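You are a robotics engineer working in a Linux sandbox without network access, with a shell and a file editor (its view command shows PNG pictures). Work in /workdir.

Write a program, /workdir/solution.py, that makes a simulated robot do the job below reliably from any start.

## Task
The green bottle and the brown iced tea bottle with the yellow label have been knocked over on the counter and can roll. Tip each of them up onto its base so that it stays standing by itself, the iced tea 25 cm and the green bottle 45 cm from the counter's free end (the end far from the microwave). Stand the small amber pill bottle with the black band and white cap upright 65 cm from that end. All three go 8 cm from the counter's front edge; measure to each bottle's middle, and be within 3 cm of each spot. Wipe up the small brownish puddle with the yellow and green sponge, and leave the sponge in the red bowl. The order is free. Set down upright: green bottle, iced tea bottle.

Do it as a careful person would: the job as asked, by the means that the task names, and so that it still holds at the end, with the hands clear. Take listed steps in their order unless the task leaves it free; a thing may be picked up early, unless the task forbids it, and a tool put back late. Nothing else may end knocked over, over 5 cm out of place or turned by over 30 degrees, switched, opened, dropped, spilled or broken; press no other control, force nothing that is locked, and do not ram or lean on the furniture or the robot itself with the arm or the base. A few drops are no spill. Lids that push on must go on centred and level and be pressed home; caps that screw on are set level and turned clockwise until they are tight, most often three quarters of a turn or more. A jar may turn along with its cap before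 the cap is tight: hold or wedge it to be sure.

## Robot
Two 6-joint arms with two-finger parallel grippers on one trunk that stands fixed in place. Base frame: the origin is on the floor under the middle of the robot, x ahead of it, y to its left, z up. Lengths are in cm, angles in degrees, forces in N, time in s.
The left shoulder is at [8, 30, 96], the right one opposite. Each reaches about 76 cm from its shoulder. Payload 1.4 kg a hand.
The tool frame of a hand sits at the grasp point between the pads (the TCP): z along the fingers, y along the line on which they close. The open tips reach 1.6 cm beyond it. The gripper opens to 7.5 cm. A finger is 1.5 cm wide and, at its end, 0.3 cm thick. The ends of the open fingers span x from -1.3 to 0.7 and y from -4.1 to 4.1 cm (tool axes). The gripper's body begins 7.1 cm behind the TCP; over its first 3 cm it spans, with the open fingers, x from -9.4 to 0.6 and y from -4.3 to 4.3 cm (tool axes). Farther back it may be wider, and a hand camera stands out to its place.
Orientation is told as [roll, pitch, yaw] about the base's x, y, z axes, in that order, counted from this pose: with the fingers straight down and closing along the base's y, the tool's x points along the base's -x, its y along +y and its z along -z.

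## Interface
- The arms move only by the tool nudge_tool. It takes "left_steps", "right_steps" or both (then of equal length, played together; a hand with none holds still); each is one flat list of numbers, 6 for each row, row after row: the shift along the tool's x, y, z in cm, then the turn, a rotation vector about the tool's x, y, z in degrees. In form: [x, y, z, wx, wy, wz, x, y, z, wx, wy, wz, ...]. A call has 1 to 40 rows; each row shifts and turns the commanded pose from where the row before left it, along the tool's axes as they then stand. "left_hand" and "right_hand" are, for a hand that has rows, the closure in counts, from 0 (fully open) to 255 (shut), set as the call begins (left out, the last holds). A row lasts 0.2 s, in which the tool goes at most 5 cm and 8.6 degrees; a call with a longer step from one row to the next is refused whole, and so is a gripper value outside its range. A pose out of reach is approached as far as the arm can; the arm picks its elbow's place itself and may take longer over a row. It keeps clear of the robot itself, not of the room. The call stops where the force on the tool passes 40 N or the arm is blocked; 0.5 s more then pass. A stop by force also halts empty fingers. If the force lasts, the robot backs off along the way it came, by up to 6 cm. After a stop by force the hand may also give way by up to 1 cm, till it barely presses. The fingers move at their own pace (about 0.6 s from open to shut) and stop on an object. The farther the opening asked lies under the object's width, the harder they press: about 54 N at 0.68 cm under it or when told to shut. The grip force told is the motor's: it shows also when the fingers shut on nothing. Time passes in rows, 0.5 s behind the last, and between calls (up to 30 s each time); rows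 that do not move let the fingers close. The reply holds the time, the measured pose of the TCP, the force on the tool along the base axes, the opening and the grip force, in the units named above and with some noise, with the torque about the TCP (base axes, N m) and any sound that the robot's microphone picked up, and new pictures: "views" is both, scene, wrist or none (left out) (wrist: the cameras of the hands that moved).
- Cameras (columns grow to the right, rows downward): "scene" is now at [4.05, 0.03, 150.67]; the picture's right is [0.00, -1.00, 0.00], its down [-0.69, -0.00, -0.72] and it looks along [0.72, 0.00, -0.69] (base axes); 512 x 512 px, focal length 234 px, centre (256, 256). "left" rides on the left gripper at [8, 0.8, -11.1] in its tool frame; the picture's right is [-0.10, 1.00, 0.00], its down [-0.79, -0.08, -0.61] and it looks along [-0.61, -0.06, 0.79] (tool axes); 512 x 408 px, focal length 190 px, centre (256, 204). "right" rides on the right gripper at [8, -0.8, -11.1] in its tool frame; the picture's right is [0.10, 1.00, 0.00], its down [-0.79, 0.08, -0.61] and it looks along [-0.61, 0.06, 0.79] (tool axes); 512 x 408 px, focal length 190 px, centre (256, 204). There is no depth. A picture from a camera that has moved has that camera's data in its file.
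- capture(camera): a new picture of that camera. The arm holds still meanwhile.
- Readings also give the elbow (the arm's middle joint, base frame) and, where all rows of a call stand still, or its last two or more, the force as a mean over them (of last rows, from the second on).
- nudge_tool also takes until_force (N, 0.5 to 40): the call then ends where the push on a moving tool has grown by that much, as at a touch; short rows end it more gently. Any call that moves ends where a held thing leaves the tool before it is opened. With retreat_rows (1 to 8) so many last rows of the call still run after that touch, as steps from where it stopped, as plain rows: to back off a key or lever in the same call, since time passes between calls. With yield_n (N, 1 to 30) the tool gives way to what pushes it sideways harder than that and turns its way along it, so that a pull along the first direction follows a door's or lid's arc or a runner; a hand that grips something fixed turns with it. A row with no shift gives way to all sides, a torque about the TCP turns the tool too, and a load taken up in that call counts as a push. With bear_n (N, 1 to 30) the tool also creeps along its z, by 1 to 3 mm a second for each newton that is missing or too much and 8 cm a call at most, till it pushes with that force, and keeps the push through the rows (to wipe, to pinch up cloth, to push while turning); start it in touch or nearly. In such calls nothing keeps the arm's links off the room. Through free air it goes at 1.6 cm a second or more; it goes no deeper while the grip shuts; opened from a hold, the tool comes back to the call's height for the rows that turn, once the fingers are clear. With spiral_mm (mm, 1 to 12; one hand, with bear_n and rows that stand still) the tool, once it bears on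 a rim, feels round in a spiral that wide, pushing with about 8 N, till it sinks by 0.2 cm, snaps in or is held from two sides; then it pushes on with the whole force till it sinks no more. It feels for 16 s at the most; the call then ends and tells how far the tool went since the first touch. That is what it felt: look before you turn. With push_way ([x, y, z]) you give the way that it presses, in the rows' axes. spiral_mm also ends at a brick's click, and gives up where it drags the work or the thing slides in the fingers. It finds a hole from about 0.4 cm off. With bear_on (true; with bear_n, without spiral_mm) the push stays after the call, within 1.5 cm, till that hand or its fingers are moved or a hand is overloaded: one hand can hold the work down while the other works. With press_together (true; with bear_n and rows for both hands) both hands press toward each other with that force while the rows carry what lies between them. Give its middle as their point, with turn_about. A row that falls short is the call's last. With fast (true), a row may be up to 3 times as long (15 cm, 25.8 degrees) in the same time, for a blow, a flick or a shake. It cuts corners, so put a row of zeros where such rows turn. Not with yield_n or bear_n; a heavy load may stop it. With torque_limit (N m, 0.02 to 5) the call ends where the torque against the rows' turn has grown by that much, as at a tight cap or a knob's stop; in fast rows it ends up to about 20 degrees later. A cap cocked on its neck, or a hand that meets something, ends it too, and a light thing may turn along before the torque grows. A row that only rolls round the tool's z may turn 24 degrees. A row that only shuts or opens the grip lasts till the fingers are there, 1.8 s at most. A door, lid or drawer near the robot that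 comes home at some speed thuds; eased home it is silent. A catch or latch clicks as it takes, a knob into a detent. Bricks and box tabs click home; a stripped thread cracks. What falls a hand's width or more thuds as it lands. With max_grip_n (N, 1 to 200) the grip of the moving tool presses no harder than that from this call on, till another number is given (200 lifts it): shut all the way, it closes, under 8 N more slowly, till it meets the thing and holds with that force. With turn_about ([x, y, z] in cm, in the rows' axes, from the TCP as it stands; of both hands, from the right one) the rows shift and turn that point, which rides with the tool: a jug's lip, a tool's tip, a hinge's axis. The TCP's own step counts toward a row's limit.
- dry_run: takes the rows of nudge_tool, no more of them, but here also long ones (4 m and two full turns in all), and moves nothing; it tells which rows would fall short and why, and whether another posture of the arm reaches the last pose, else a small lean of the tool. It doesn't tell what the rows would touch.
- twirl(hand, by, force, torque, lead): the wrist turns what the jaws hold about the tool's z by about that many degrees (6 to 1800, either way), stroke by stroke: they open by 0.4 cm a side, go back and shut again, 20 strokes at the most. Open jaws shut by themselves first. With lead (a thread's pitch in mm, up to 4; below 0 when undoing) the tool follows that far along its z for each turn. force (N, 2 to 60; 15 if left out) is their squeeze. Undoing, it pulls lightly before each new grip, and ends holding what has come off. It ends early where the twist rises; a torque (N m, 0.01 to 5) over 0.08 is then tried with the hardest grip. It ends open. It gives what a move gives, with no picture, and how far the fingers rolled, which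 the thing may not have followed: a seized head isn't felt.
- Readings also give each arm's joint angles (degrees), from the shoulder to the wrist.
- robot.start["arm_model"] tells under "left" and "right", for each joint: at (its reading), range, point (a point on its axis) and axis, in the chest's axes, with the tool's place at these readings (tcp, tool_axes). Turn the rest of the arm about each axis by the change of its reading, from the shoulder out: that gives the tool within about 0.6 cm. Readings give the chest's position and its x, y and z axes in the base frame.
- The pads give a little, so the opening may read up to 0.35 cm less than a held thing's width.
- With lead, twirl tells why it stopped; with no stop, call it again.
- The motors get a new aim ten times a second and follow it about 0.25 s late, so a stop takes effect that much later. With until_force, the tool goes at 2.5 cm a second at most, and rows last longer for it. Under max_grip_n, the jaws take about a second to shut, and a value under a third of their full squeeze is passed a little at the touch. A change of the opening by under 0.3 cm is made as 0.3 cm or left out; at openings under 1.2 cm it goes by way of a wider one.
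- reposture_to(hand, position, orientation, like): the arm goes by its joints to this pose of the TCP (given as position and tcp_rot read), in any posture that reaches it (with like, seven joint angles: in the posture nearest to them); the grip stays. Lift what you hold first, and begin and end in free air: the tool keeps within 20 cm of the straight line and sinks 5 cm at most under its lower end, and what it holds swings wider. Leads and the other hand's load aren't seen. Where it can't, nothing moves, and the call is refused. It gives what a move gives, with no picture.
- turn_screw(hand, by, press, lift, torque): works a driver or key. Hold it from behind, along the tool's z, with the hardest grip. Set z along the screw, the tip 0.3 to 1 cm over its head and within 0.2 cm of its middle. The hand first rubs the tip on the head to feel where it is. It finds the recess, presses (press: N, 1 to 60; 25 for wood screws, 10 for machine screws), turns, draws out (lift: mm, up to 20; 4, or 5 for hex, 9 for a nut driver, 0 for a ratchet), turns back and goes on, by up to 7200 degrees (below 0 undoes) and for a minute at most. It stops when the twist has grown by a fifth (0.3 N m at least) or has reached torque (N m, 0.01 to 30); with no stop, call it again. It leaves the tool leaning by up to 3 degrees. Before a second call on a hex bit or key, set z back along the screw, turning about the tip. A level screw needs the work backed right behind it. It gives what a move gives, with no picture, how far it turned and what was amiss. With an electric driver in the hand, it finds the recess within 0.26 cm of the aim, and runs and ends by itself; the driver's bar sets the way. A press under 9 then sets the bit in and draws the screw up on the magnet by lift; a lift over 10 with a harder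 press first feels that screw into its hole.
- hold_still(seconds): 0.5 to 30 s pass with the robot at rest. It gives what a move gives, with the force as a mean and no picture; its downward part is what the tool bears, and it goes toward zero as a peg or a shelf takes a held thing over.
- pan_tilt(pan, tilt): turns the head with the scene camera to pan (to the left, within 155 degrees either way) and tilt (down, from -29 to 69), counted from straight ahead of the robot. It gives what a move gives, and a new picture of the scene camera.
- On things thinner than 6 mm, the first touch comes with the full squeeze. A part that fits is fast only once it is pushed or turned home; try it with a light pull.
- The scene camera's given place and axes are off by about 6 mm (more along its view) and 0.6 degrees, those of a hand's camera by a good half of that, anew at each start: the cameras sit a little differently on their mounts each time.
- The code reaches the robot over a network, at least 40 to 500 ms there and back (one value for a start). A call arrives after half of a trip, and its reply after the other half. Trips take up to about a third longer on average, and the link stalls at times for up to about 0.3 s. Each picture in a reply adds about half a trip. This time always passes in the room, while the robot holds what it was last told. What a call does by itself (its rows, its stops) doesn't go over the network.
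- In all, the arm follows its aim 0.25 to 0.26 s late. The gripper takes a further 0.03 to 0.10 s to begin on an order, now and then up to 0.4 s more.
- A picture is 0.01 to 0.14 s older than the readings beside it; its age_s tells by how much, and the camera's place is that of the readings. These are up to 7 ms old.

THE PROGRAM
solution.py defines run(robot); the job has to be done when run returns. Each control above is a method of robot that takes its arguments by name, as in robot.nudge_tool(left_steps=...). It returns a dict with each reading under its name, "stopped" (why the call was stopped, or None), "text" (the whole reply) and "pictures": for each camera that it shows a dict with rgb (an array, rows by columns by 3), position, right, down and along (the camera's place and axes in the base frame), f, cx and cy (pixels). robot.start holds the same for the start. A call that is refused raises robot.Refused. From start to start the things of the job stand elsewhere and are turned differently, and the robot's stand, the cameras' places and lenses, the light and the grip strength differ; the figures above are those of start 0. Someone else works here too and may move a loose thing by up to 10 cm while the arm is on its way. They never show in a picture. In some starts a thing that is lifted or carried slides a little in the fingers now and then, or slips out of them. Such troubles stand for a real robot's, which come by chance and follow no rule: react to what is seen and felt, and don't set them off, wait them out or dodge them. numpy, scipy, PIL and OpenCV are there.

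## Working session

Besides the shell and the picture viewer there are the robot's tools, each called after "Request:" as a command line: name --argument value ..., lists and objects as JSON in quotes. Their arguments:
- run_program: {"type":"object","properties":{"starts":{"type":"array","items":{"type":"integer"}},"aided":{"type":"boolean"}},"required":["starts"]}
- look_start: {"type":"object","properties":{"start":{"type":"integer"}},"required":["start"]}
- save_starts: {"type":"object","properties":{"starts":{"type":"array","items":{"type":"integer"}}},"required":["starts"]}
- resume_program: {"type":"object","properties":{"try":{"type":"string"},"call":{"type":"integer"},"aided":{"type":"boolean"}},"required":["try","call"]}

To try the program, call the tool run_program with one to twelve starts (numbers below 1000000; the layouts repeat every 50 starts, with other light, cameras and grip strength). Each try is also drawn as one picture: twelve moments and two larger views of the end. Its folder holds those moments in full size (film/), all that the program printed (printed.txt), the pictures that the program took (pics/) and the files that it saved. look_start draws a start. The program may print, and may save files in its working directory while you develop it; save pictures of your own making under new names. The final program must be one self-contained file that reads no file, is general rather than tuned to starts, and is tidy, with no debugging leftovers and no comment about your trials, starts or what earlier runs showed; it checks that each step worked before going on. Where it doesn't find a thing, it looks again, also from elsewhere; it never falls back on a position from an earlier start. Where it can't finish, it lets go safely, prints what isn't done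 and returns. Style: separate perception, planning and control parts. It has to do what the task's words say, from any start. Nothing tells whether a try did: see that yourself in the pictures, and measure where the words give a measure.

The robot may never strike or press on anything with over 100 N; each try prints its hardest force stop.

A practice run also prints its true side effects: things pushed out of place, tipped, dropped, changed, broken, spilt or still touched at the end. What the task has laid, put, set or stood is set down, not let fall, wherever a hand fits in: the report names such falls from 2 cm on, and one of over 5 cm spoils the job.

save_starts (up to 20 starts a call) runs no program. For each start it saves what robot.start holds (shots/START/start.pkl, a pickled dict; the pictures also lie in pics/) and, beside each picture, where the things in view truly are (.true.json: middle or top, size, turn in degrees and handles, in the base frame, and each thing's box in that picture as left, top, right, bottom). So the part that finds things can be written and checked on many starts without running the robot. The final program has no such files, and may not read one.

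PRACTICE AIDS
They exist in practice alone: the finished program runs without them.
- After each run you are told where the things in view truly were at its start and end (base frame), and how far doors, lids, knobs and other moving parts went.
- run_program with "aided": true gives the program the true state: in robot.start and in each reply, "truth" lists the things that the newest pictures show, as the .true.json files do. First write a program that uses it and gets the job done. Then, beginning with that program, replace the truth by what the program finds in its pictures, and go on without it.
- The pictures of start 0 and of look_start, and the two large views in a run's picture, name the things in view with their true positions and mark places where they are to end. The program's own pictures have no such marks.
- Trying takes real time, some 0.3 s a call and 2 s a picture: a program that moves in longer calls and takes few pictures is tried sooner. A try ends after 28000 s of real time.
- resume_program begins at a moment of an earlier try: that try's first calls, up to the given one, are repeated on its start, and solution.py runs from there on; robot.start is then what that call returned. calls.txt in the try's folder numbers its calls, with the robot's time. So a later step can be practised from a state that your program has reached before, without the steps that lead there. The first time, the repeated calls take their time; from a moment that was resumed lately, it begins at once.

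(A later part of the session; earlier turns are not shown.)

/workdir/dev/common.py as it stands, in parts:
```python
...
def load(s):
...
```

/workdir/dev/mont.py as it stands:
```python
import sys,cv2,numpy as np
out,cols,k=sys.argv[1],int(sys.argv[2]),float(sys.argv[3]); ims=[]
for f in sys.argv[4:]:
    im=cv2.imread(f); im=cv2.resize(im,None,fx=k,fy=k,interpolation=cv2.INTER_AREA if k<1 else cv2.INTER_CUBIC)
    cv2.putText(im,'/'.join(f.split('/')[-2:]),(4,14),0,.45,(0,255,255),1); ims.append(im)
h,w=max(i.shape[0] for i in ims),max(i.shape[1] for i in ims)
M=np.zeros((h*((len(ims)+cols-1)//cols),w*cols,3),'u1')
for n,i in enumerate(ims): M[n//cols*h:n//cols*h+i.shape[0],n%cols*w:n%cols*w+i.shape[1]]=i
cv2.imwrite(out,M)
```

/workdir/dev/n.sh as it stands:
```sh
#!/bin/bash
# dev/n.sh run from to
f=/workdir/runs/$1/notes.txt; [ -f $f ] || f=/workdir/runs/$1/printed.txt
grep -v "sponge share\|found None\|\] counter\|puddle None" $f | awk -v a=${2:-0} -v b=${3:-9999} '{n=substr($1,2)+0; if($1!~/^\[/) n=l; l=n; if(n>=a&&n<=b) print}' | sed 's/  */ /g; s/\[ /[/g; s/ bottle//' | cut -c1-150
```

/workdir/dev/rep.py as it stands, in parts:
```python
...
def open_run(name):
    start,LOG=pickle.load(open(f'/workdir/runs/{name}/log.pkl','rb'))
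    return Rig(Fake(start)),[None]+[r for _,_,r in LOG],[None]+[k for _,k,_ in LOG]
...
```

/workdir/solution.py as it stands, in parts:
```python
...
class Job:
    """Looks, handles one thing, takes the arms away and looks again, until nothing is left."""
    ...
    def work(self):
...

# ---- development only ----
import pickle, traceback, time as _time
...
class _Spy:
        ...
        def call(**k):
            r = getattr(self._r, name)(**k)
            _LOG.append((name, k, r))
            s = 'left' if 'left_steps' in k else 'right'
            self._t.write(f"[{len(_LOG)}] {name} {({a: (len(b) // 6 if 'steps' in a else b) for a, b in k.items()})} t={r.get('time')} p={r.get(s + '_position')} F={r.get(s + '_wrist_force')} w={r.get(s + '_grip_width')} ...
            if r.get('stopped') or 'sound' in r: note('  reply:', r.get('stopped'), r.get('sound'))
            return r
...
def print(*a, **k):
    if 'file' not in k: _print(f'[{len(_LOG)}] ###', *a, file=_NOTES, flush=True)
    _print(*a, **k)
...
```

Request:
run_program --starts '[157,159,161,162,164,165,166,167,168,169,170,172]' --aided true

```text
start 157: the program ran to its end; ended at 343 s after 129 calls; force stops 1, the hardest at 40 N; side effects: none; picture: runs/013_start157/film.png
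truly, at the start (base frame, cm): pill bottle middle [57.5, 20.0, 98.6], turned 0.0 degrees; counter top top [68.5, 12.0, 92.5], turned 0.0 degrees; green bottle middle [54.7, -8.4, 95.2], turned -88.0 degrees; iced tea bottle middle [44.2, -27.1, 95.8], turned -87.0 degrees; sponge middle [42.1, 29.7, 94.1]; red bowl middle [71.2, 11.3, 95.5], turned -15.0 degrees; lid middle [34.5, -27.6, 95.8], turned -87.0 degrees; pill bottle cap middle [57.5, 20.0, 104.4], turned 0.0 degrees; second counter drawer middle [55.3, 38.0, 77.3], slid to 0.0 (shut 0.0, open 40.0); green bottle cap middle [47.6, -8.4, 95.2], turned -88.0 degrees
truly, at the end (base frame, cm): pill bottle middle [40.7, 8.6, 98.6], turned 11.0 degrees; counter top top [68.5, 12.0, 92.5], turned 0.0 degrees; green bottle middle [41.1, -11.0, 99.9], turned 145.0 degrees; iced tea bottle middle [41.6, -30.9, 102.6], turned -140.0 degrees; sponge middle [71.4, 11.2, 96.5]; red bowl middle [71.2, 11.3, 95.5], turned -15.0 degrees; lid middle [41.6, -30.9, 112.4], turned -140.0 degrees
truly, parts that move: second counter drawer slides from 0 (shut) to 400 (open) mm: 0 at the start, 0 to 0 on the way, 0 at the end; top counter drawer slides from 0 (shut) to 400 (open) mm: 0 at the start, 0 to 0 on the way, 0 at the end; middle counter drawer slides from 0 (shut) to 400 (open) mm: 0 at the start, 0 to 0 on the way, 0 at the end
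Starting over with the sponge: the left arm was stopped: stopped in row 22 (left hand): the force on the tool passed its limit at 40 N (the readings are from after the stop); the commanded pose is now the measured one
The job is done.

start 159: the program ran to its end; ended at 395 s after 131 calls; force stops 0; side effects: none; picture: runs/013_start159/film.png
truly, at the start (base frame, cm): pill bottle middle [57.5, 25.0, 98.6], turned 0.0 degrees; counter top top [68.5, 17.0, 92.5], turned 0.0 degrees; green bottle middle [54.7, -3.4, 95.2], turned -88.0 degrees; iced tea bottle middle [44.2, -22.1, 95.8], turned -87.0 degrees; sponge middle [39.7, 49.0, 94.1]; red bowl middle [73.5, 19.8, 95.5], turned -136.0 degrees; lid middle [34.5, -22.6, 95.8], turned -87.0 degrees; pill bottle cap middle [57.5, 25.0, 104.4], turned 0.0 degrees; green bottle cap middle [47.6, -3.4, 95.2], turned -88.0 degrees; second counter drawer middle [55.3, 43.0, 77.3], slid to 0.0 (shut 0.0, open 40.0)
truly, at the end (base frame, cm): pill bottle middle [40.6, 13.8, 98.6], turned 5.0 degrees; counter top top [68.5, 17.0, 92.5], turned 0.0 degrees; green bottle middle [41.2, -5.6, 99.9], turned -90.0 degrees; iced tea bottle middle [41.4, -26.2, 102.6], turned -146.0 degrees; sponge middle [73.3, 20.2, 96.5]; red bowl middle [73.5, 19.8, 95.5], turned -136.0 degrees
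truly, parts that move: second counter drawer slides from 0 (shut) to 400 (open) mm: 0 at the start, 0 to 0 on the way, 0 at the end; top counter drawer slides from 0 (shut) to 400 (open) mm: 0 at the start, 0 to 0 on the way, 0 at the end; middle counter drawer slides from 0 (shut) to 400 (open) mm: 0 at the start, 0 to 0 on the way, 0 at the end
The job is done.

start 161: the program ran to its end; ended at 391 s after 139 calls; force stops 1, the hardest at 40 N; side effects: none; picture: runs/013_start161/film.png
truly, at the start (base frame, cm): pill bottle middle [57.5, 20.0, 98.6], turned 0.0 degrees; counter top top [68.5, 12.0, 92.5], turned 0.0 degrees; green bottle middle [54.7, -8.4, 95.2], turned -88.0 degrees; iced tea bottle middle [44.2, -27.1, 95.8], turned -87.0 degrees; sponge middle [37.3, 44.5, 94.1]; red bowl middle [70.3, 18.2, 95.5], turned 18.0 degrees; lid middle [34.5, -27.6, 95.8], turned -87.0 degrees; pill bottle cap middle [57.5, 20.0, 104.4], turned 0.0 degrees; second counter drawer middle [55.3, 38.0, 77.3], slid to 0.0 (shut 0.0, open 40.0); green bottle cap middle [47.6, -8.4, 95.2], turned -88.0 degrees
truly, at the end (base frame, cm): pill bottle middle [40.7, 11.3, 98.6], turned 13.0 degrees; counter top top [68.5, 12.0, 92.5], turned 0.0 degrees; green bottle middle [41.7, -8.8, 99.9], turned 143.0 degrees; iced tea bottle middle [42.0, -30.1, 102.6], turned -158.0 degrees; sponge middle [69.4, 18.2, 96.4]; red bowl middle [69.5, 18.3, 95.5], turned 25.0 degrees; lid middle [42.0, -30.1, 112.4], turned -158.0 degrees
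truly, parts that move: second counter drawer slides from 0 (shut) to 400 (open) mm: 0 at the start, 0 to 0 on the way, 0 at the end; top counter drawer slides from 0 (shut) to 400 (open) mm: 0 at the start, 0 to 0 on the way, 0 at the end; middle counter drawer slides from 0 (shut) to 400 (open) mm: 0 at the start, 0 to 0 on the way, 0 at the end
Starting over with the sponge: the left arm was stopped: stopped in row 22 (left hand): the force on the tool passed its limit at 40 N (the readings are from after the stop); the commanded pose is now the measured one
The job is done.

start 162: the program ran to its end; ended at 430 s after 142 calls; force stops 0; side effects: none; picture: runs/013_start162/film.png
truly, at the start (base frame, cm): pill bottle middle [57.5, 25.0, 98.6], turned 0.0 degrees; counter top top [68.5, 17.0, 92.5], turned 0.0 degrees; green bottle middle [54.7, -3.4, 95.2], turned -88.0 degrees; iced tea bottle middle [44.2, -22.1, 95.8], turned -87.0 degrees; sponge middle [44.4, 44.0, 94.1]; red bowl middle [71.6, 12.5, 95.5], turned 3.0 degrees; lid middle [34.5, -22.6, 95.8], turned -87.0 degrees; pill bottle cap middle [57.5, 25.0, 104.4], turned 0.0 degrees; second counter drawer middle [55.3, 43.0, 77.3], slid to 0.0 (shut 0.0, open 40.0); green bottle cap middle [47.6, -3.4, 95.2], turned -88.0 degrees
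truly, at the end (base frame, cm): pill bottle middle [41.0, 13.9, 98.6], turned 1.0 degrees; counter top top [68.5, 17.0, 92.5], turned 0.0 degrees; green bottle middle [41.3, -5.8, 99.9], turned 141.0 degrees; iced tea bottle middle [41.1, -25.6, 102.6], turned 117.0 degrees; sponge middle [68.9, 11.6, 97.6]; red bowl middle [71.6, 12.5, 95.5], turned 3.0 degrees
truly, parts that move: second counter drawer slides from 0 (shut) to 400 (open) mm: 0 at the start, 0 to 0 on the way, 0 at the end; top counter drawer slides from 0 (shut) to 400 (open) mm: 0 at the start, 0 to 0 on the way, 0 at the end; middle counter drawer slides from 0 (shut) to 400 (open) mm: 0 at the start, 0 to 0 on the way, 0 at the end
The job is done.

start 164: the program ran to its end; ended at 401 s after 145 calls; force stops 0; side effects: none; picture: runs/013_start164/film.png
truly, at the start (base frame, cm): pill bottle middle [57.5, 25.0, 98.6], turned 0.0 degrees; counter top top [68.5, 17.0, 92.5], turned 0.0 degrees; green bottle middle [54.7, -3.4, 95.2], turned -88.0 degrees; iced tea bottle middle [44.2, -22.1, 95.8], turned -87.0 degrees; sponge middle [44.0, 42.7, 94.1]; red bowl middle [77.0, 14.1, 95.5], turned 132.0 degrees; lid middle [34.5, -22.6, 95.8], turned -87.0 degrees; pill bottle cap middle [57.5, 25.0, 104.4], turned 0.0 degrees; second counter drawer middle [55.3, 43.0, 77.3], slid to 0.0 (shut 0.0, open 40.0)
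truly, at the end (base frame, cm): pill bottle middle [41.2, 15.3, 98.6], turned -4.0 degrees; counter top top [68.5, 17.0, 92.5], turned 0.0 degrees; green bottle middle [42.1, -5.0, 99.9], turned 150.0 degrees; iced tea bottle middle [41.1, -25.1, 102.6], turned -146.0 degrees; sponge middle [76.5, 14.0, 96.2]; red bowl middle [76.5, 14.1, 95.5], turned 131.0 degrees
truly, parts that move: second counter drawer slides from 0 (shut) to 400 (open) mm: 0 at the start, 0 to 0 on the way, 0 at the end; top counter drawer slides from 0 (shut) to 400 (open) mm: 0 at the start, 0 to 0 on the way, 0 at the end
The job is done.

start 165: the program ran to its end; ended at 320 s after 104 calls; force stops 0; side effects: sponge was laid on the spill, not wiped over it; picture: runs/013_start165/film.png
truly, at the start (base frame, cm): pill bottle middle [57.5, 25.0, 98.6], turned 0.0 degrees; counter top top [68.5, 17.0, 92.5], turned 0.0 degrees; green bottle middle [54.7, -3.4, 95.2], turned -88.0 degrees; iced tea bottle middle [44.2, -22.1, 95.8], turned -87.0 degrees; sponge middle [40.3, 47.3, 94.1]; red bowl middle [72.2, 23.9, 95.5], turned 41.0 degrees; pill bottle cap middle [57.5, 25.0, 104.4], turned 0.0 degrees; lid middle [34.5, -22.6, 95.8], turned -87.0 degrees; second counter drawer middle [55.3, 43.0, 77.3], slid to 0.0 (shut 0.0, open 40.0); green bottle cap middle [47.6, -3.4, 95.2], turned -88.0 degrees
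truly, at the end (base frame, cm): pill bottle middle [41.0, 15.0, 98.6], turned 8.0 degrees; counter top top [68.5, 17.0, 92.5], turned 0.0 degrees; green bottle middle [41.1, -4.8, 99.9], turned -90.0 degrees; iced tea bottle middle [41.4, -25.7, 102.6], turned -145.0 degrees; sponge middle [39.4, 47.2, 95.8]; red bowl middle [81.2, 21.0, 95.5], turned 41.0 degrees
truly, parts that move: second counter drawer slides from 0 (shut) to 400 (open) mm: 0 at the start, 0 to 0 on the way, 0 at the end; top counter drawer slides from 0 (shut) to 400 (open) mm: 0 at the start, 0 to 0 on the way, 0 at the end
Starting over with the sponge: the fingers have missed the sponge
Not done: the puddle is not wiped up, and the sponge is not put away

start 166: the program ran to its end; ended at 371 s after 143 calls; force stops 0; side effects: none; picture: runs/013_start166/film.png
truly, at the start (base frame, cm): pill bottle middle [52.5, 30.0, 98.6], turned 0.0 degrees; counter top top [63.5, 22.0, 92.5], turned 0.0 degrees; green bottle middle [49.7, 1.6, 95.2], turned -88.0 degrees; iced tea bottle middle [39.2, -17.1, 95.8], turned -87.0 degrees; sponge middle [36.5, 52.0, 94.1]; red bowl middle [76.6, 35.1, 95.5], turned -121.0 degrees; pill bottle cap middle [52.5, 30.0, 104.4], turned 0.0 degrees; lid middle [29.5, -17.6, 95.8], turned -87.0 degrees; green bottle cap middle [42.6, 1.6, 95.2], turned -88.0 degrees; second counter drawer middle [50.3, 48.0, 77.3], slid to 0.0 (shut 0.0, open 40.0)
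truly, at the end (base frame, cm): pill bottle middle [36.2, 18.2, 98.6], turned -142.0 degrees; counter top top [63.5, 22.0, 92.5], turned 0.0 degrees; green bottle middle [36.1, -1.4, 99.9], turned 65.0 degrees; iced tea bottle middle [36.0, -21.1, 102.6], turned 129.0 degrees; sponge middle [76.6, 35.1, 96.3]; red bowl middle [76.7, 35.1, 95.5], turned -121.0 degrees
truly, parts that move: second counter drawer slides from 0 (shut) to 400 (open) mm: 0 at the start, 0 to 0 on the way, 0 at the end; top counter drawer slides from 0 (shut) to 400 (open) mm: 0 at the start, 0 to 0 on the way, 0 at the end; middle counter drawer slides from 0 (shut) to 400 (open) mm: 0 at the start, 0 to 0 on the way, 0 at the end
The job is done.

start 167: the program ran to its end; ended at 408 s after 143 calls; force stops 0; side effects: none; picture: runs/013_start167/film.png
truly, at the start (base frame, cm): pill bottle middle [57.5, 15.0, 98.6], turned 0.0 degrees; counter top top [68.5, 7.0, 92.5], turned 0.0 degrees; green bottle middle [54.7, -13.4, 95.2], turned -88.0 degrees; iced tea bottle middle [44.2, -32.1, 95.8], turned -87.0 degrees; sponge middle [42.0, 20.4, 94.1]; red bowl middle [76.8, 9.3, 95.5], turned 19.0 degrees; lid middle [34.5, -32.6, 95.8], turned -87.0 degrees; pill bottle cap middle [57.5, 15.0, 104.4], turned 0.0 degrees; second counter drawer middle [55.3, 33.0, 77.3], slid to 0.0 (shut 0.0, open 40.0); green bottle cap middle [47.6, -13.4, 95.2], turned -88.0 degrees
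truly, at the end (base frame, cm): pill bottle middle [41.4, 6.2, 98.6], turned -5.0 degrees; counter top top [68.5, 7.0, 92.5], turned 0.0 degrees; green bottle middle [41.9, -14.0, 99.9], turned 137.0 degrees; iced tea bottle middle [41.6, -34.0, 102.6], turned -146.0 degrees; sponge middle [76.8, 9.2, 96.3]; red bowl middle [76.8, 9.3, 95.5], turned 19.0 degrees; lid middle [41.6, -34.0, 112.4], turned -146.0 degrees
truly, parts that move: second counter drawer slides from 0 (shut) to 400 (open) mm: 0 at the start, 0 to 0 on the way, 0 at the end; top counter drawer slides from 0 (shut) to 400 (open) mm: 0 at the start, 0 to 0 on the way, 0 at the end
The job is done.

start 168: the program ran to its end; ended at 464 s after 178 calls; force stops 0; side effects: none; picture: runs/013_start168/film.png
truly, at the start (base frame, cm): pill bottle middle [57.5, 20.0, 98.6], turned 0.0 degrees; counter top top [68.5, 12.0, 92.5], turned 0.0 degrees; green bottle middle [54.7, -8.4, 95.2], turned -88.0 degrees; iced tea bottle middle [44.2, -27.1, 95.8], turned -87.0 degrees; sponge middle [45.5, 36.5, 94.1]; red bowl middle [75.5, 7.5, 95.5], turned 81.0 degrees; lid middle [34.5, -27.6, 95.8], turned -87.0 degrees; pill bottle cap middle [57.5, 20.0, 104.4], turned 0.0 degrees; second counter drawer middle [55.3, 38.0, 77.3], slid to 0.0 (shut 0.0, open 40.0); green bottle cap middle [47.6, -8.4, 95.2], turned -88.0 degrees
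truly, at the end (base frame, cm): pill bottle middle [41.0, 11.0, 98.6], turned 4.0 degrees; counter top top [68.5, 12.0, 92.5], turned 0.0 degrees; green bottle middle [41.6, -9.6, 99.9], turned 138.0 degrees; iced tea bottle middle [42.1, -29.4, 102.6], turned -146.0 degrees; sponge middle [73.3, 9.9, 97.5]; red bowl middle [74.9, 7.7, 95.5], turned 81.0 degrees; lid middle [42.1, -29.4, 112.4], turned -146.0 degrees
truly, parts that move: second counter drawer slides from 0 (shut) to 400 (open) mm: 0 at the start, 0 to 0 on the way, 0 at the end; top counter drawer slides from 0 (shut) to 400 (open) mm: 0 at the start, 0 to 0 on the way, 0 at the end; middle counter drawer slides from 0 (shut) to 400 (open) mm: 0 at the start, 0 to 0 on the way, 0 at the end
Starting over with the iced tea bottle: the iced tea bottle has slipped from the fingers
The job is done.

start 169: the program ran to its end; ended at 411 s after 132 calls; force stops 0; side effects: none; picture: runs/013_start169/film.png
truly, at the start (base frame, cm): pill bottle middle [57.5, 25.0, 98.6], turned 0.0 degrees; counter top top [68.5, 17.0, 92.5], turned 0.0 degrees; green bottle middle [54.7, -3.4, 95.2], turned -88.0 degrees; iced tea bottle middle [44.2, -22.1, 95.8], turned -87.0 degrees; sponge middle [37.7, 50.1, 94.1]; red bowl middle [78.1, 21.7, 95.5], turned 30.0 degrees; lid middle [34.5, -22.6, 95.8], turned -87.0 degrees; pill bottle cap middle [57.5, 25.0, 104.4], turned 0.0 degrees; second counter drawer middle [55.3, 43.0, 77.3], slid to 0.0 (shut 0.0, open 40.0); green bottle cap middle [47.6, -3.4, 95.2], turned -88.0 degrees
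truly, at the end (base frame, cm): pill bottle middle [40.7, 14.9, 98.6], turned -14.0 degrees; counter top top [68.5, 17.0, 92.5], turned 0.0 degrees; green bottle middle [41.4, -4.6, 99.9], turned 155.0 degrees; iced tea bottle middle [41.6, -25.4, 102.6], turned -141.0 degrees; sponge middle [78.1, 21.7, 96.4]; red bowl middle [78.1, 21.7, 95.5], turned 30.0 degrees; lid middle [41.6, -25.4, 112.4], turned -141.0 degrees
truly, parts that move: second counter drawer slides from 0 (shut) to 400 (open) mm: 0 at the start, 0 to 0 on the way, 0 at the end; top counter drawer slides from 0 (shut) to 400 (open) mm: 0 at the start, 0 to 0 on the way, 0 at the end; middle counter drawer slides from 0 (shut) to 400 (open) mm: 0 at the start, 0 to 0 on the way, 0 at the end
The job is done.

start 170: the program ran to its end; ended at 363 s after 141 calls; force stops 0; side effects: none; picture: runs/013_start170/film.png
truly, at the start (base frame, cm): pill bottle middle [57.5, 25.0, 98.6], turned 0.0 degrees; counter top top [68.5, 17.0, 92.5], turned 0.0 degrees; green bottle middle [54.7, -3.4, 95.2], turned -88.0 degrees; iced tea bottle middle [44.2, -22.1, 95.8], turned -87.0 degrees; sponge middle [37.3, 51.0, 94.1]; red bowl middle [74.0, 19.0, 95.5], turned 8.0 degrees; lid middle [34.5, -22.6, 95.8], turned -87.0 degrees; pill bottle cap middle [57.5, 25.0, 104.4], turned 0.0 degrees; green bottle cap middle [47.6, -3.4, 95.2], turned -88.0 degrees; second counter drawer middle [55.3, 43.0, 77.3], slid to 0.0 (shut 0.0, open 40.0)
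truly, at the end (base frame, cm): pill bottle middle [40.9, 12.8, 98.6], turned 7.0 degrees; counter top top [68.5, 17.0, 92.5], turned 0.0 degrees; green bottle middle [40.8, -6.0, 99.9], turned 150.0 degrees; iced tea bottle middle [40.6, -25.3, 102.6], turned 136.0 degrees; sponge middle [74.1, 18.9, 96.3]; red bowl middle [74.0, 19.0, 95.5], turned 8.0 degrees
truly, parts that move: second counter drawer slides from 0 (shut) to 400 (open) mm: 0 at the start, 0 to 0 on the way, 0 at the end; top counter drawer slides from 0 (shut) to 400 (open) mm: 0 at the start, 0 to 0 on the way, 0 at the end; middle counter drawer slides from 0 (shut) to 400 (open) mm: 0 at the start, 0 to 0 on the way, 0 at the end
The job is done.

start 172: the program ran to its end; ended at 383 s after 140 calls; force stops 0; side effects: none; picture: runs/013_start172/film.png
truly, at the start (base frame, cm): pill bottle middle [57.5, 25.0, 98.6], turned 0.0 degrees; counter top top [68.5, 17.0, 92.5], turned 0.0 degrees; green bottle middle [54.7, -3.4, 95.2], turned -88.0 degrees; iced tea bottle middle [44.2, -22.1, 95.8], turned -87.0 degrees; sponge middle [41.8, 44.3, 94.1]; red bowl middle [80.4, 28.1, 95.5], turned -96.0 degrees; lid middle [34.5, -22.6, 95.8], turned -87.0 degrees; pill bottle cap middle [57.5, 25.0, 104.4], turned 0.0 degrees; second counter drawer middle [55.3, 43.0, 77.3], slid to 0.0 (shut 0.0, open 40.0); green bottle cap middle [47.6, -3.4, 95.2], turned -88.0 degrees
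truly, at the end (base frame, cm): pill bottle middle [40.9, 15.1, 98.6], turned 10.0 degrees; counter top top [68.5, 17.0, 92.5], turned 0.0 degrees; green bottle middle [41.0, -4.5, 99.9], turned 149.0 degrees; iced tea bottle middle [41.1, -24.5, 102.6], turned 134.0 degrees; sponge middle [80.4, 28.1, 96.3]; red bowl middle [80.4, 28.1, 95.5], turned -96.0 degrees
truly, parts that move: second counter drawer slides from 0 (shut) to 400 (open) mm: 0 at the start, 0 to 0 on the way, 0 at the end; top counter drawer slides from 0 (shut) to 400 (open) mm: 0 at the start, 0 to 0 on the way, 0 at the end; middle counter drawer slides from 0 (shut) to 400 (open) mm: 0 at the start, 0 to 0 on the way, 0 at the end
The job is done.
```

```bash
cd /workdir; dev/n.sh 013_start165 66 999 | cut -c1-160; ls runs/013_start165/fit_*| tail -22 | tr '\n' ' '
```

```text
[66] look left [32. -14.6 118.1 17.4 116.6 16.2] [0.7 1.22]
[66] in hand 1200 [0. 0. 0. 0. 0.] 0.84 0.84
[66] again red bowl [0.82 0.78]
[66] moved red bowl [8.08 -3.03 -0.01] 0.00
[66] carry 1.00 [41.01 14.85 101.52] [0.87 0. -0.5 ]
[70] down [0.28 -0.1 -0.18] 5.04
[71] look left [32.8 -14.5 127.3 7.4 117. 18.6] [0.2 0.33]
[71] in hand 1200 [0. 0. 0. 0. 0.] 0.83 0.83
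[76] found green 0.85 [8.15 45.37 7.65] [0. 0. 1.]
[76] found sponge 0.84 [7.42 96.61 1.55] [0. 0. 1.]
[76] found red bowl 0.82 [47.38 70.5 2.95] [0. 0. 1.]
[76] found iced tea 0.81 [8.78 24.5 10.3 ] [0. 0. 1.]
[76] found pill 0.72 [8.23 64.87 6.2 ] [0. 0. 1.]
[76] puddle [58.44 24.92 89.48 0. ]
[76] grasp sponge left 1.13 [42. 44.38 94.7 ] [0.51 -0.49 -0.71]
[78] look left [-38.7 17.6 76.1 76.6 44.9 -79.4] [0.88 0.72]
[78] again sponge [0.93 0.84]
[78] moved sponge [-0.18 -0.1 0.15] 0.00
[78] aim 1.17 [41.86 44.33 94.85] [0.52 -0.48 -0.71]
[82] look left [-36.8 16.1 88.8 61.6 45.2 -74. ] [0.15 0.14]
[82] again sponge [0.87 0.79]
[82] moved sponge [-0.02 -0.03 -0.05] 0.00
[82] aim 1.20 [41.11 44.98 94.8 ] [0.52 -0.48 -0.71]
[90] gripped 2.48 [0. 0.11 -0.36]
[90] ### Starting over with the sponge: the fingers have missed the sponge
[94] found green 0.85 [8.15 45.37 7.65] [0. 0. 1.]
[94] found red bowl 0.82 [47.38 70.5 2.95] [0. 0. 1.]
[94] found iced tea 0.81 [8.78 24.5 10.3 ] [0. 0. 1.]
[94] found pill 0.72 [8.23 64.87 6.2 ] [0. 0. 1.]
[94] found sponge 0.30 [6.02 95.86 1.55] [0. 0. 1.]
[94] found sponge 0.30 [6.02 95.86 1.55] [0. 0. 1.]
[94] puddle [58.44 24.92 89.48 0. ]
[96] found sponge 0.46 [6.19 96.12 1.55] [0. 0. 1.]
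[96] found sponge 0.46 [6.19 96.12 1.55] [0. 0. 1.]
[96] puddle [58.44 24.92 89.48 0. ]
[98] found sponge 0.27 [6.18 95.92 1.55] [0. 0. 1.]
[98] found sponge 0.27 [6.18 95.92 1.55] [0. 0. 1.]
[98] puddle [58.44 24.92 89.48 0. ]
[100] look left [0.2 -5.8 56.4 79.2 90.9 -59.6] [0.63 1.07]
[101] puddle [58.44 24.92 89.48 0. ]
[103] look right [0.2 -5.5 56.1 79.1 90.4 -59.5] [0.58 0.47]
[104] found sponge 0.27 [6.24 97.55 1.55] [0. 0. 1.]
[104] found sponge 0.27 [6.24 97.55 1.55] [0. 0. 1.]
[104] puddle [58.44 24.92 89.48 0. ]
[104] ### Not done: the puddle is not wiped up, and the sponge is not put away
runs/013_start165/fit_042_15.png runs/013_start165/fit_049_16.png runs/013_start165/fit_049_17.png runs/013_start165/fit_053_18.png runs/013_start165/fit_055_19.png runs/013_start165/fit_055_20.png runs/013_start165/fit_064_21.png runs/013_start165/fit_064_22.png runs/013_start165/fit_066_23.png runs/013_start165/fit_066_24.png runs/013_start165/fit_071_25.png runs/013_start165/fit_071_26.png runs/013_start165/fit_076_27.png runs/013_start165/fit_078_28.png runs/013_start165/fit_078_29.png runs/013_start165/fit_082_30.png runs/013_start165/fit_082_31.png runs/013_start165/fit_094_32.png runs/013_start165/fit_096_33.png runs/013_start165/fit_098_34.png runs/013_start165/fit_101_35.png runs/013_start165/fit_104_36.png 
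```

```bash
cd /workdir; for s in 157 161; do echo == $s; n=$(grep -n "reply: stopped" runs/013_start$s/notes.txt | head -1 | sed 's/.*\[\([0-9]*\)\].*/\1/'); dev/n.sh 013_start$s $((n-18)) $((n+14)) | grep -v "found\|again" | cut -c1-160; sed -n "$((n-6)),$((n+3))p" runs/013_start$s/calls_full.txt | cut -c1-260; done
```

```text
== 157
[75] puddle [57.22 25.19 91.61 0. ]
[75] grasp sponge left 1.98 [42.52 29.35 94.7 ] [0.62 0.18 -0.77]
[77] look left [5.1 -8.3 108.1 43.4 102.1 18.5] [0.39 0.78]
[77] moved sponge [-0.32 -0.11 0.18] 0.00
[77] aim 1.94 [42.2 29.23 94.88] [0.61 0.19 -0.77]
[79] look left [4.4 -4.1 113.8 33.8 102.6 18.3] [0.15 0.17]
[79] moved sponge [0.09 0.03 -0.01] 0.00
[79] aim 1.93 [42.29 29.27 94.87] [0.61 0.19 -0.77]
[82] gripped 4.01 [0.15 0.15 -0.13]
[85] look left [3.9 -2.8 113.7 34. 103.1 18.8] [0.08 0.26]
[85] in hand 1190 [0.18 0.24 0. -1.05 -0.3 ] 0.15 0.77
[85] carry 0.80 [54.1 32.16 94.87] [0.63 0. -0.78]
[87] look left [-3.7 21.2 83.9 37. 87.7 -1.4] [0.22 0.38]
[87] in hand 1190 [0. 0.18 0. 1.05 0. ] 0.73 0.73
[87] carry 0.80 [54.1 32.16 94.87] [0.63 0. -0.78]
[92] down [0.72 0.1 -0.56] 4.03
[93] reply: stopped in row 22 (left hand): the force on the tool passed its limit at 40 N (the readings are from after the stop); the commanded pose i
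[93] ### Starting over with the sponge: the left arm was stopped: stopped in row 22 (left hand): the force on the tool passed its limit at 40 N (the r
[93] carry 0.93 [49.36 23.08 94.87] [0.48 -0.4 -0.78]
[95] look left [2.7 18. 90. 42.1 67.9 -29. ] [0.4 0.75]
[95] in hand 1190 [0.06 0.12 0.3 2.1 0.3 ] 0.70 0.74
[95] carry 0.93 [49.36 23.08 94.87] [0.48 -0.4 -0.78]
[100] down [0.32 -0.2 -0.41] 4.03
[105] grasp sponge left 1.25 [50.43 24.69 94.7 ] [0.63 -0.32 -0.71]
[107] look left [-0.4 7.3 94.8 37.8 70.6 -17.3] [0.21 0.2 ]
[107] moved sponge [-0.33 0.02 0.17] 0.00
[107] aim 1.22 [50.11 24.72 94.87] [0.63 -0.32 -0.71]
[87] nudge_tool {'left_steps': 1, 'views': 'both'} t=237.6 p=[53.98, 32.53, 98.29] F=[-4.6, -1.3, -2.0] w=4.01 g=7.0 stop=None | ''
[88] nudge_tool {'left_steps': 1} t=239.9 p=[54.02, 32.74, 97.56] F=[-0.3, -0.2, -0.4] w=4.01 g=7.6 stop=None | ''
[89] nudge_tool {'left_steps': 4} t=241.3 p=[54.07, 32.62, 95.71] F=[0.3, 1.3, 1.3] w=4.01 g=7.1 stop=None | ''
[90] nudge_tool {'left_steps': 6, 'bear_n': 4, 'push_way': [0.6296119666764836, -0.00042761806952064813, 0.7769096398942136]} t=243.1 p=[54.18, 32.62, 94.43] F=[1.7, 0.7, 4.2] w=4.01 g=8.0 stop=None | ''
[91] nudge_tool {'left_steps': 6, 'bear_n': 4, 'push_way': [0.6416716729201113, -0.0025359223047045614, 0.7669752494507046]} t=244.9 p=[54.43, 32.61, 94.12] F=[1.1, 0.2, 4.6] w=4.03 g=8.1 stop=None | ''
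[92] nudge_tool {'left_steps': 6, 'bear_n': 4, 'push_way': [0.6536285330672615, -0.0032448229211602115, 0.756808570171183]} t=246.7 p=[54.65, 32.67, 93.96] F=[-1.2, -0.3, 5.7] w=4.03 g=8.2 stop=None | ''
[93] nudge_tool {'left_steps': 30, 'bear_n': 4, 'push_way': [0.6641097317637049, -0.003907363133299475, 0.7476249037385552]} t=251.7 p=[61.83, 35.23, 94.16] F=[2.8, 0.2, 2.7] w=4.01 g=8.5 stop=stopped in row 22 (left hand): the force on the tool passed its lim
[94] nudge_tool {'left_steps': 14} t=255.3 p=[49.49, 23.68, 96.85] F=[9.4, 0.5, 2.5] w=4.01 g=6.9 stop=None | ''
[95] nudge_tool {'left_steps': 1, 'views': 'both'} t=256.1 p=[49.49, 23.66, 96.83] F=[4.6, 0.4, 1.1] w=4.01 g=7.4 stop=None | ''
[96] nudge_tool {'left_steps': 1} t=258.5 p=[48.88, 23.35, 97.71] F=[4.6, -0.5, 1.2] w=4.01 g=6.7 stop=None | ''
== 161
[87] look left [-31.2 -8.1 110.4 42.8 77.1 -18.7] [2.3 0.16]
[87] moved sponge [-0.2 -0.14 0.18] 0.00
[87] aim 1.98 [35.26 44.88 94.88] [0.63 0.12 -0.77]
[92] look left [-26.6 -7. 117.5 34.1 80.2 -15.1] [0.12 0.14]
[92] moved sponge [0.11 0.09 -0.13] 0.00
[92] aim 1.98 [35.37 44.96 94.75] [0.63 0.12 -0.77]
[94] gripped 4.30 [0.13 0.11 -0.24]
[96] look left [-26.4 -6.4 119.5 32.2 80.6 -15.3] [0.06 0.19]
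[96] in hand 1198 [0.06 0.24 0. -2.1 0. ] 0.29 0.82
[96] carry 0.80 [51.66 32.97 94.68] [0.61 0. -0.79]
[98] look left [-2. 22.2 83. 39.6 89. -4.4] [0.8 0.54]
[98] in hand 1198 [0. 0. 0. 0. 0.] 0.77 0.77
[98] carry 0.80 [51.66 32.97 94.68] [0.61 0. -0.79]
[103] down [0.53 0.08 -0.55] 3.98
[104] reply: stopped in row 22 (left hand): the force on the tool passed its limit at 40 N (the readings are from after the stop); the commanded pose 
[104] ### Starting over with the sponge: the left arm was stopped: stopped in row 22 (left hand): the force on the tool passed its limit at 40 N (the 
[104] carry 0.93 [47. 47.37 94.68] [0.47 0.39 -0.79]
[106] look left [-19.6 23.4 83.9 41. 102.5 12.9] [1.66 0.71]
[106] in hand 1198 [0.06 0.12 0. 1.57 0. ] 0.79 0.80
[106] carry 0.93 [47. 47.37 94.68] [0.47 0.39 -0.79]
[111] down [0.14 0.17 -0.71] 3.98
[116] grasp sponge left 1.48 [48.66 49.24 94.7 ] [0.43 0.38 -0.82]
[118] look left [-18.8 25.7 67.8 57. 103.2 16.1] [0.44 0.33]
[118] moved sponge [-0.28 -0.15 0.18] 0.00
[118] aim 1.48 [48.38 49.08 94.88] [0.43 0.38 -0.82]
[98] nudge_tool {'left_steps': 1, 'views': 'both'} t=273.2 p=[53.46, 31.66, 97.66] F=[-4.7, 0.7, -2.2] w=3.98 g=7.4 stop=None | ''
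[99] nudge_tool {'left_steps': 1} t=276.2 p=[53.65, 31.97, 96.86] F=[-6.5, -1.7, -2.5] w=3.98 g=7.6 stop=None | ''
[100] nudge_tool {'left_steps': 4} t=277.8 p=[53.98, 32.18, 95.23] F=[-0.5, -0.7, 2.2] w=3.98 g=7.7 stop=None | ''
[101] nudge_tool {'left_steps': 1} t=278.7 p=[53.83, 32.18, 94.7] F=[1.7, -1.0, 2.1] w=3.98 g=7.9 stop=None | ''
[102] nudge_tool {'left_steps': 6, 'bear_n': 4, 'push_way': [0.6126076626133649, -0.0028586984167954205, 0.790381983316138]} t=280.8 p=[54.13, 32.21, 93.62] F=[0.8, -0.3, 3.4] w=3.98 g=8.2 stop=None | ''
[103] nudge_tool {'left_steps': 6, 'bear_n': 4, 'push_way': [0.63181493548769, -0.004456675236695196, 0.7751064606494522]} t=282.8 p=[54.36, 32.22, 93.37] F=[3.4, -0.1, 5.0] w=3.98 g=8.9 stop=None | ''
[104] nudge_tool {'left_steps': 29, 'bear_n': 4, 'push_way': [0.6439497638361747, -0.005074598524623636, 0.7650509460847355]} t=287.9 p=[61.65, 35.27, 93.38] F=[-4.1, 0.1, 1.0] w=3.98 g=8.8 stop=stopped in row 22 (left hand): the force on the tool passed its l
[105] nudge_tool {'left_steps': 15} t=291.9 p=[48.96, 48.12, 96.15] F=[2.5, 0.5, -0.8] w=3.98 g=7.7 stop=None | ''
[106] nudge_tool {'left_steps': 1, 'views': 'both'} t=292.9 p=[48.96, 48.12, 96.15] F=[4.0, 0.2, -1.4] w=3.98 g=7.9 stop=None | ''
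[107] nudge_tool {'left_steps': 4} t=297.1 p=[49.08, 46.88, 97.04] F=[4.0, 1.8, -0.2] w=3.98 g=7.4 stop=None | ''
```

```bash
cd /workdir; python3 dev/mont.py view/a.png 3 0.9 runs/013_start165/fit_078_28.png runs/013_start165/fit_082_30.png $(ls runs/013_start165/pics/*left.png | tail -2 | head -1) runs/013_start165/fit_094_32.png runs/013_start157/fit_087_3?.png; sed -n 80,94p runs/013_start165/calls_full.txt | cut -c1-200; ls runs/013_start165/pics | tail -12; grep -h "down\|wiped" runs/01[23]_*/notes.txt | grep -B1 wiped | grep -v "^--" | paste - - | cut -c1-120
```

```text
[80] nudge_tool {'left_steps': 6} t=248.9 p=[42.05, 46.44, 98.69] F=[2.6, 3.3, 1.2] w=7.52 g=0.0 stop=None | ''
[81] nudge_tool {'left_steps': 1} t=250.0 p=[42.1, 46.14, 99.02] F=[5.0, 6.8, 2.5] w=7.52 g=0.0 stop=None | ''
[82] nudge_tool {'left_steps': 1, 'views': 'both'} t=251.2 p=[42.08, 46.12, 99.01] F=[3.1, 3.7, 1.3] w=7.52 g=0.0 stop=None | ''
[83] nudge_tool {'left_steps': 1} t=254.6 p=[41.34, 46.6, 99.04] F=[1.0, 0.5, -0.3] w=7.52 g=0.0 stop=None | ''
[84] nudge_tool {'left_steps': 1} t=255.7 p=[41.28, 46.79, 99.08] F=[-1.3, -1.1, -1.2] w=7.52 g=0.0 stop=None | ''
[85] nudge_tool {'left_steps': 1} t=256.8 p=[41.31, 47.21, 99.21] F=[-2.3, -3.2, -1.1] w=7.52 g=0.0 stop=None | ''
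[86] nudge_tool {'left_steps': 1} t=258.0 p=[41.47, 47.07, 99.22] F=[-0.8, 2.2, 0.5] w=7.52 g=0.0 stop=None | ''
[87] nudge_tool {'left_steps': 5} t=259.9 p=[41.3, 46.7, 96.34] F=[-2.0, -0.1, 3.6] w=7.52 g=0.0 stop=None | ''
[88] nudge_tool {'left_steps': 1} t=261.0 p=[41.59, 47.07, 95.53] F=[0.2, 1.5, 2.4] w=7.52 g=0.1 stop=None | ''
[89] nudge_tool {'left_steps': 1} t=262.2 p=[41.55, 47.07, 95.5] F=[3.6, 4.2, 2.0] w=7.52 g=0.1 stop=None | ''
[90] nudge_tool {'left_steps': 5, 'max_grip_n': 12, 'left_hand': 255, 'views': 'wrist'} t=267.5 p=[41.38, 47.07, 95.35] F=[-1.1, -2.9, -0.3] w=2.48 g=10.2 stop=None | ''
[91] nudge_tool {'left_steps': 5, 'max_grip_n': 200, 'left_hand': 0} t=270.1 p=[41.38, 47.04, 95.36] F=[-1.0, -0.2, 1.0] w=7.48 g=0.0 stop=None | ''
[92] nudge_tool {'left_steps': 10} t=273.0 p=[37.48, 50.4, 102.0] F=[-1.8, -5.4, -3.1] w=7.48 g=0.2 stop=None | ''
[93] nudge_tool {'left_steps': 24} t=278.8 p=[11.26, 58.92, 119.77] F=[1.7, 1.2, 1.0] w=7.48 g=0.1 stop=None | ''
[94] pan_tilt {'pan': 3.894765473006208, 'tilt': 45.0} t=280.2 p=[11.28, -58.81, 119.85] F=[0.2, -0.1, 1.2] w=7.52 g=0.0 stop=None | ''
118_scene.json
118_scene.png
119_scene.json
119_scene.png
121_left.json
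121_left.png
121_scene.json
121_scene.png
124_right.json
124_right.png
124_scene.json
124_scene.png
[94] down [ 0.79  0.17 -0.37] 3.29	[95] wiped [ 2.9   0.1  -0.39] 3.30
[92] down [ 0.81  0.13 -0.72] 3.64	[93] wiped [ 2.95  0.87 -0.49] 3.64
[102] down [0.7  0.15 0.06] 3.78	[103] wiped [ 1.41 -0.4  -0.83] 3.78
[99] down [ 0.41 -0.09 -0.38] 3.08	[100] wiped [ 3.12 -0.37 -0.54] 3.08
[120] down [ 0.66  0.02 -0.1 ] 3.94	[122] wiped [ 3.67  0.02 -0.53] 3.96
[91] down [ 0.47 -0.09 -0.33] 3.88	[92] wiped [ 3.   -0.46 -0.59] 3.88
[87] down [ 0.74  0.07 -0.36] 3.67	[89] wiped [ 3.83  0.74 -0.29] 3.68
[104] down [ 0.62 -0.2   0.01] 3.44	[105] wiped [ 3.09 -0.13 -0.82] 3.44
[131] down [ 0.48 -0.19 -0.36] 3.56	[132] wiped [ 2.77 -0.97 -0.53] 3.56
[98] down [ 0.94  0.07 -0.79] 3.78	[100] wiped [ 3.33  0.36 -0.43] 3.78
[104] down [ 0.63 -0.26 -0.08] 3.44	[106] wiped [ 3.75 -0.17 -0.33] 3.46
[93] down [0.54 0.17 0.  ] 3.48	[94] wiped [ 3.04 -0.06 -0.46] 3.50
[93] down [ 0.87  0.14 -0.59] 3.79	[95] wiped [ 2.99  0.5  -0.48] 3.81
[98] down [ 0.56  0.03 -0.38] 3.74	[100] wiped [ 1.25 -0.6  -0.54] 3.74
[102] down [ 0.6   0.06 -0.22] 3.50	[104] wiped [ 1.22 -0.06 -0.78] 3.50
[70] down [ 0.28 -0.1  -0.18] 5.04	[104] ### Not done: the puddle is not wiped up, and the sponge is not put away
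[99] down [ 0.51  0.15 -0.16] 3.88	[101] wiped [ 3.58  0.79 -0.38] 3.90
[104] down [ 0.81  0.06 -0.55] 3.75	[106] wiped [ 3.5   0.01 -0.42] 3.78
[111] down [ 0.89  0.04 -0.34] 3.96	[113] wiped [ 1.21  0.35 -0.61] 3.97
[93] down [ 0.44 -0.03 -0.53] 3.98	[94] wiped [ 2.61  0.11 -0.52] 3.98
[100] down [ 0.65  0.17 -0.05] 3.58	[101] wiped [ 3.37  0.23 -0.5 ] 3.62
[98] down [ 0.55 -0.04 -0.53] 3.59	[100] wiped [ 3.    0.22 -0.57] 3.60
```

View /workdir/view/a.png

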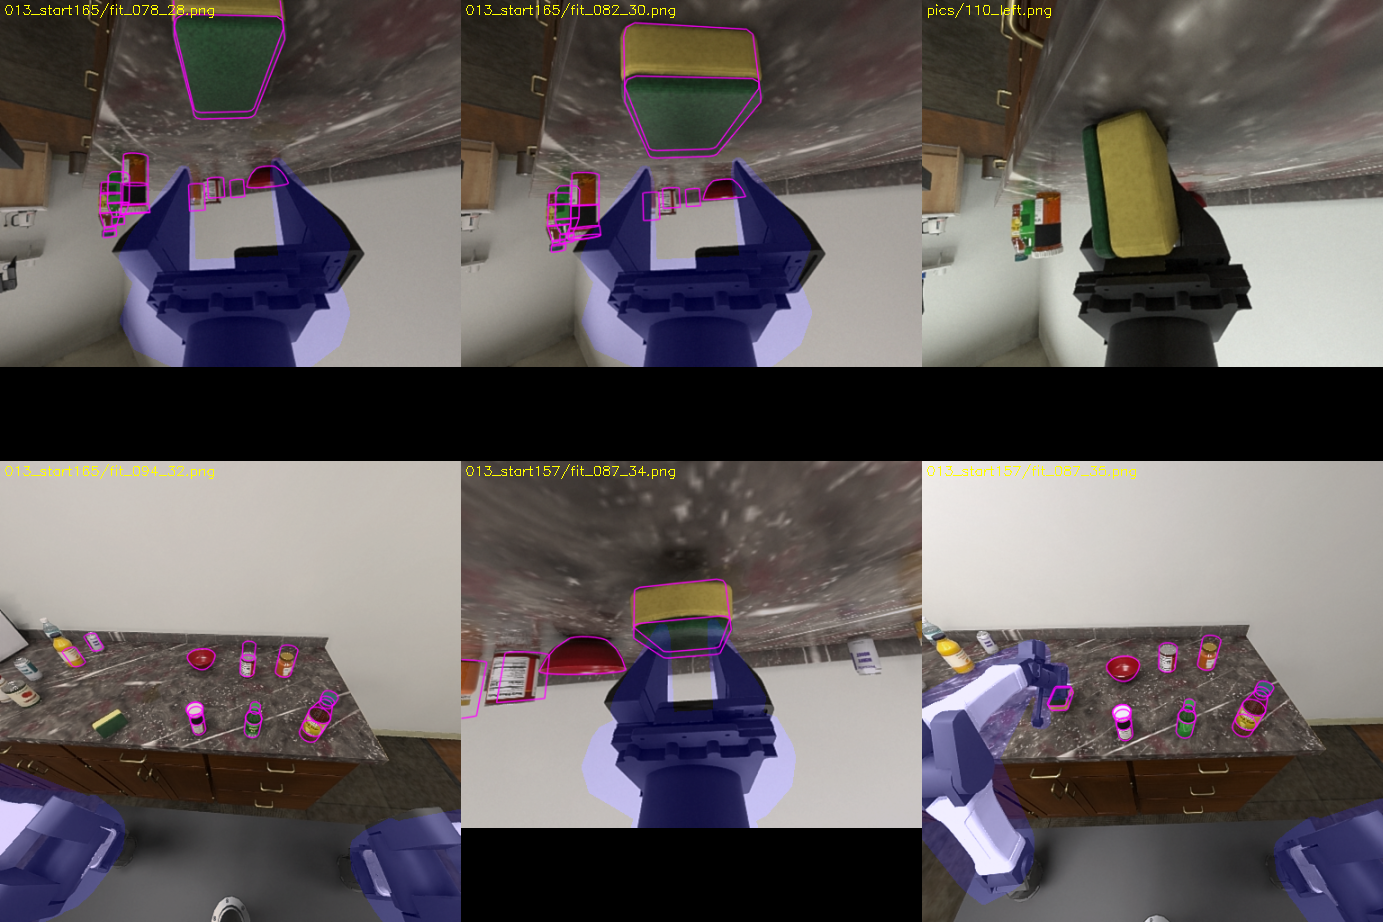

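```bash
cd /workdir; export OMP_NUM_THREADS=1; cat > dev/replay.py <<'EOF'
"""Replays a run with its own program; dumps the corrected hand poses and the world after each call."""
import sys,pickle,os,numpy as np
for name in sys.argv[1:]:
    d=f'/workdir/runs/{name}'
    if os.path.exists(d+'/state.pkl'): continue
    src=open(d+'/solution.py').read(); src=src[:src.index('# ---- development only')]
    import types; M=types.ModuleType('m'); sys.modules['m']=M; M.note=M.shot=lambda *a:None; exec(src,M.__dict__)
    start,LOG=pickle.load(open(d+'/log.pkl','rb')); S=[]
    class R:
        Refused=KeyError; n=0
        def __getattr__(s,k):
            def f(**a):
                snap()
                s.n+=1; assert LOG[s.n-1][0]==k
                return LOG[s.n-1][2]
            return f
    def snap():
        w=job.world
        S.append(dict(pose={k:h.pose for k,h in job.hands.items()},load={k:h.load and h.load.pose for k,h in job.hands.items()},
                      err={k:h.arm.error.copy() for k,h in job.hands.items()},counter=w and w.counter.pose,things=w and {k.name:t.pose for k,t in w.things.items()}))
    r=R(); r.start=start; job=M.Job(r)
    try: job.work()
    except Exception as e: print(name,'diverged',r.n,repr(e))
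    snap(); pickle.dump(S,open(d+'/state.pkl','wb'))
EOF
(timeout 570 python3 dev/replay.py 013_start165 013_start157 013_start161 013_start159 013_start166 > /tmp/a.txt 2>&1 &  timeout 570 python3 dev/replay.py 013_start162 013_start168 013_start164 013_start170 013_start167 > /tmp/b.txt 2>&1; wait); cat /tmp/a.txt /tmp/b.txt; ls runs/*/state.pkl
```

```text
Starting over with the sponge: the fingers have missed the sponge
Starting over with the sponge: the left arm was stopped: stopped in row 22 (left hand): the force on the tool passed its limit at 40 N (the readings are from after the stop); the commanded pose is now the measured one
Starting over with the sponge: the left arm was stopped: stopped in row 22 (left hand): the force on the tool passed its limit at 40 N (the readings are from after the stop); the commanded pose is now the measured one
runs/013_start157/state.pkl
runs/013_start159/state.pkl
runs/013_start161/state.pkl
runs/013_start162/state.pkl
runs/013_start164/state.pkl
runs/013_start165/state.pkl
runs/013_start166/state.pkl
runs/013_start168/state.pkl
runs/013_start170/state.pkl
```

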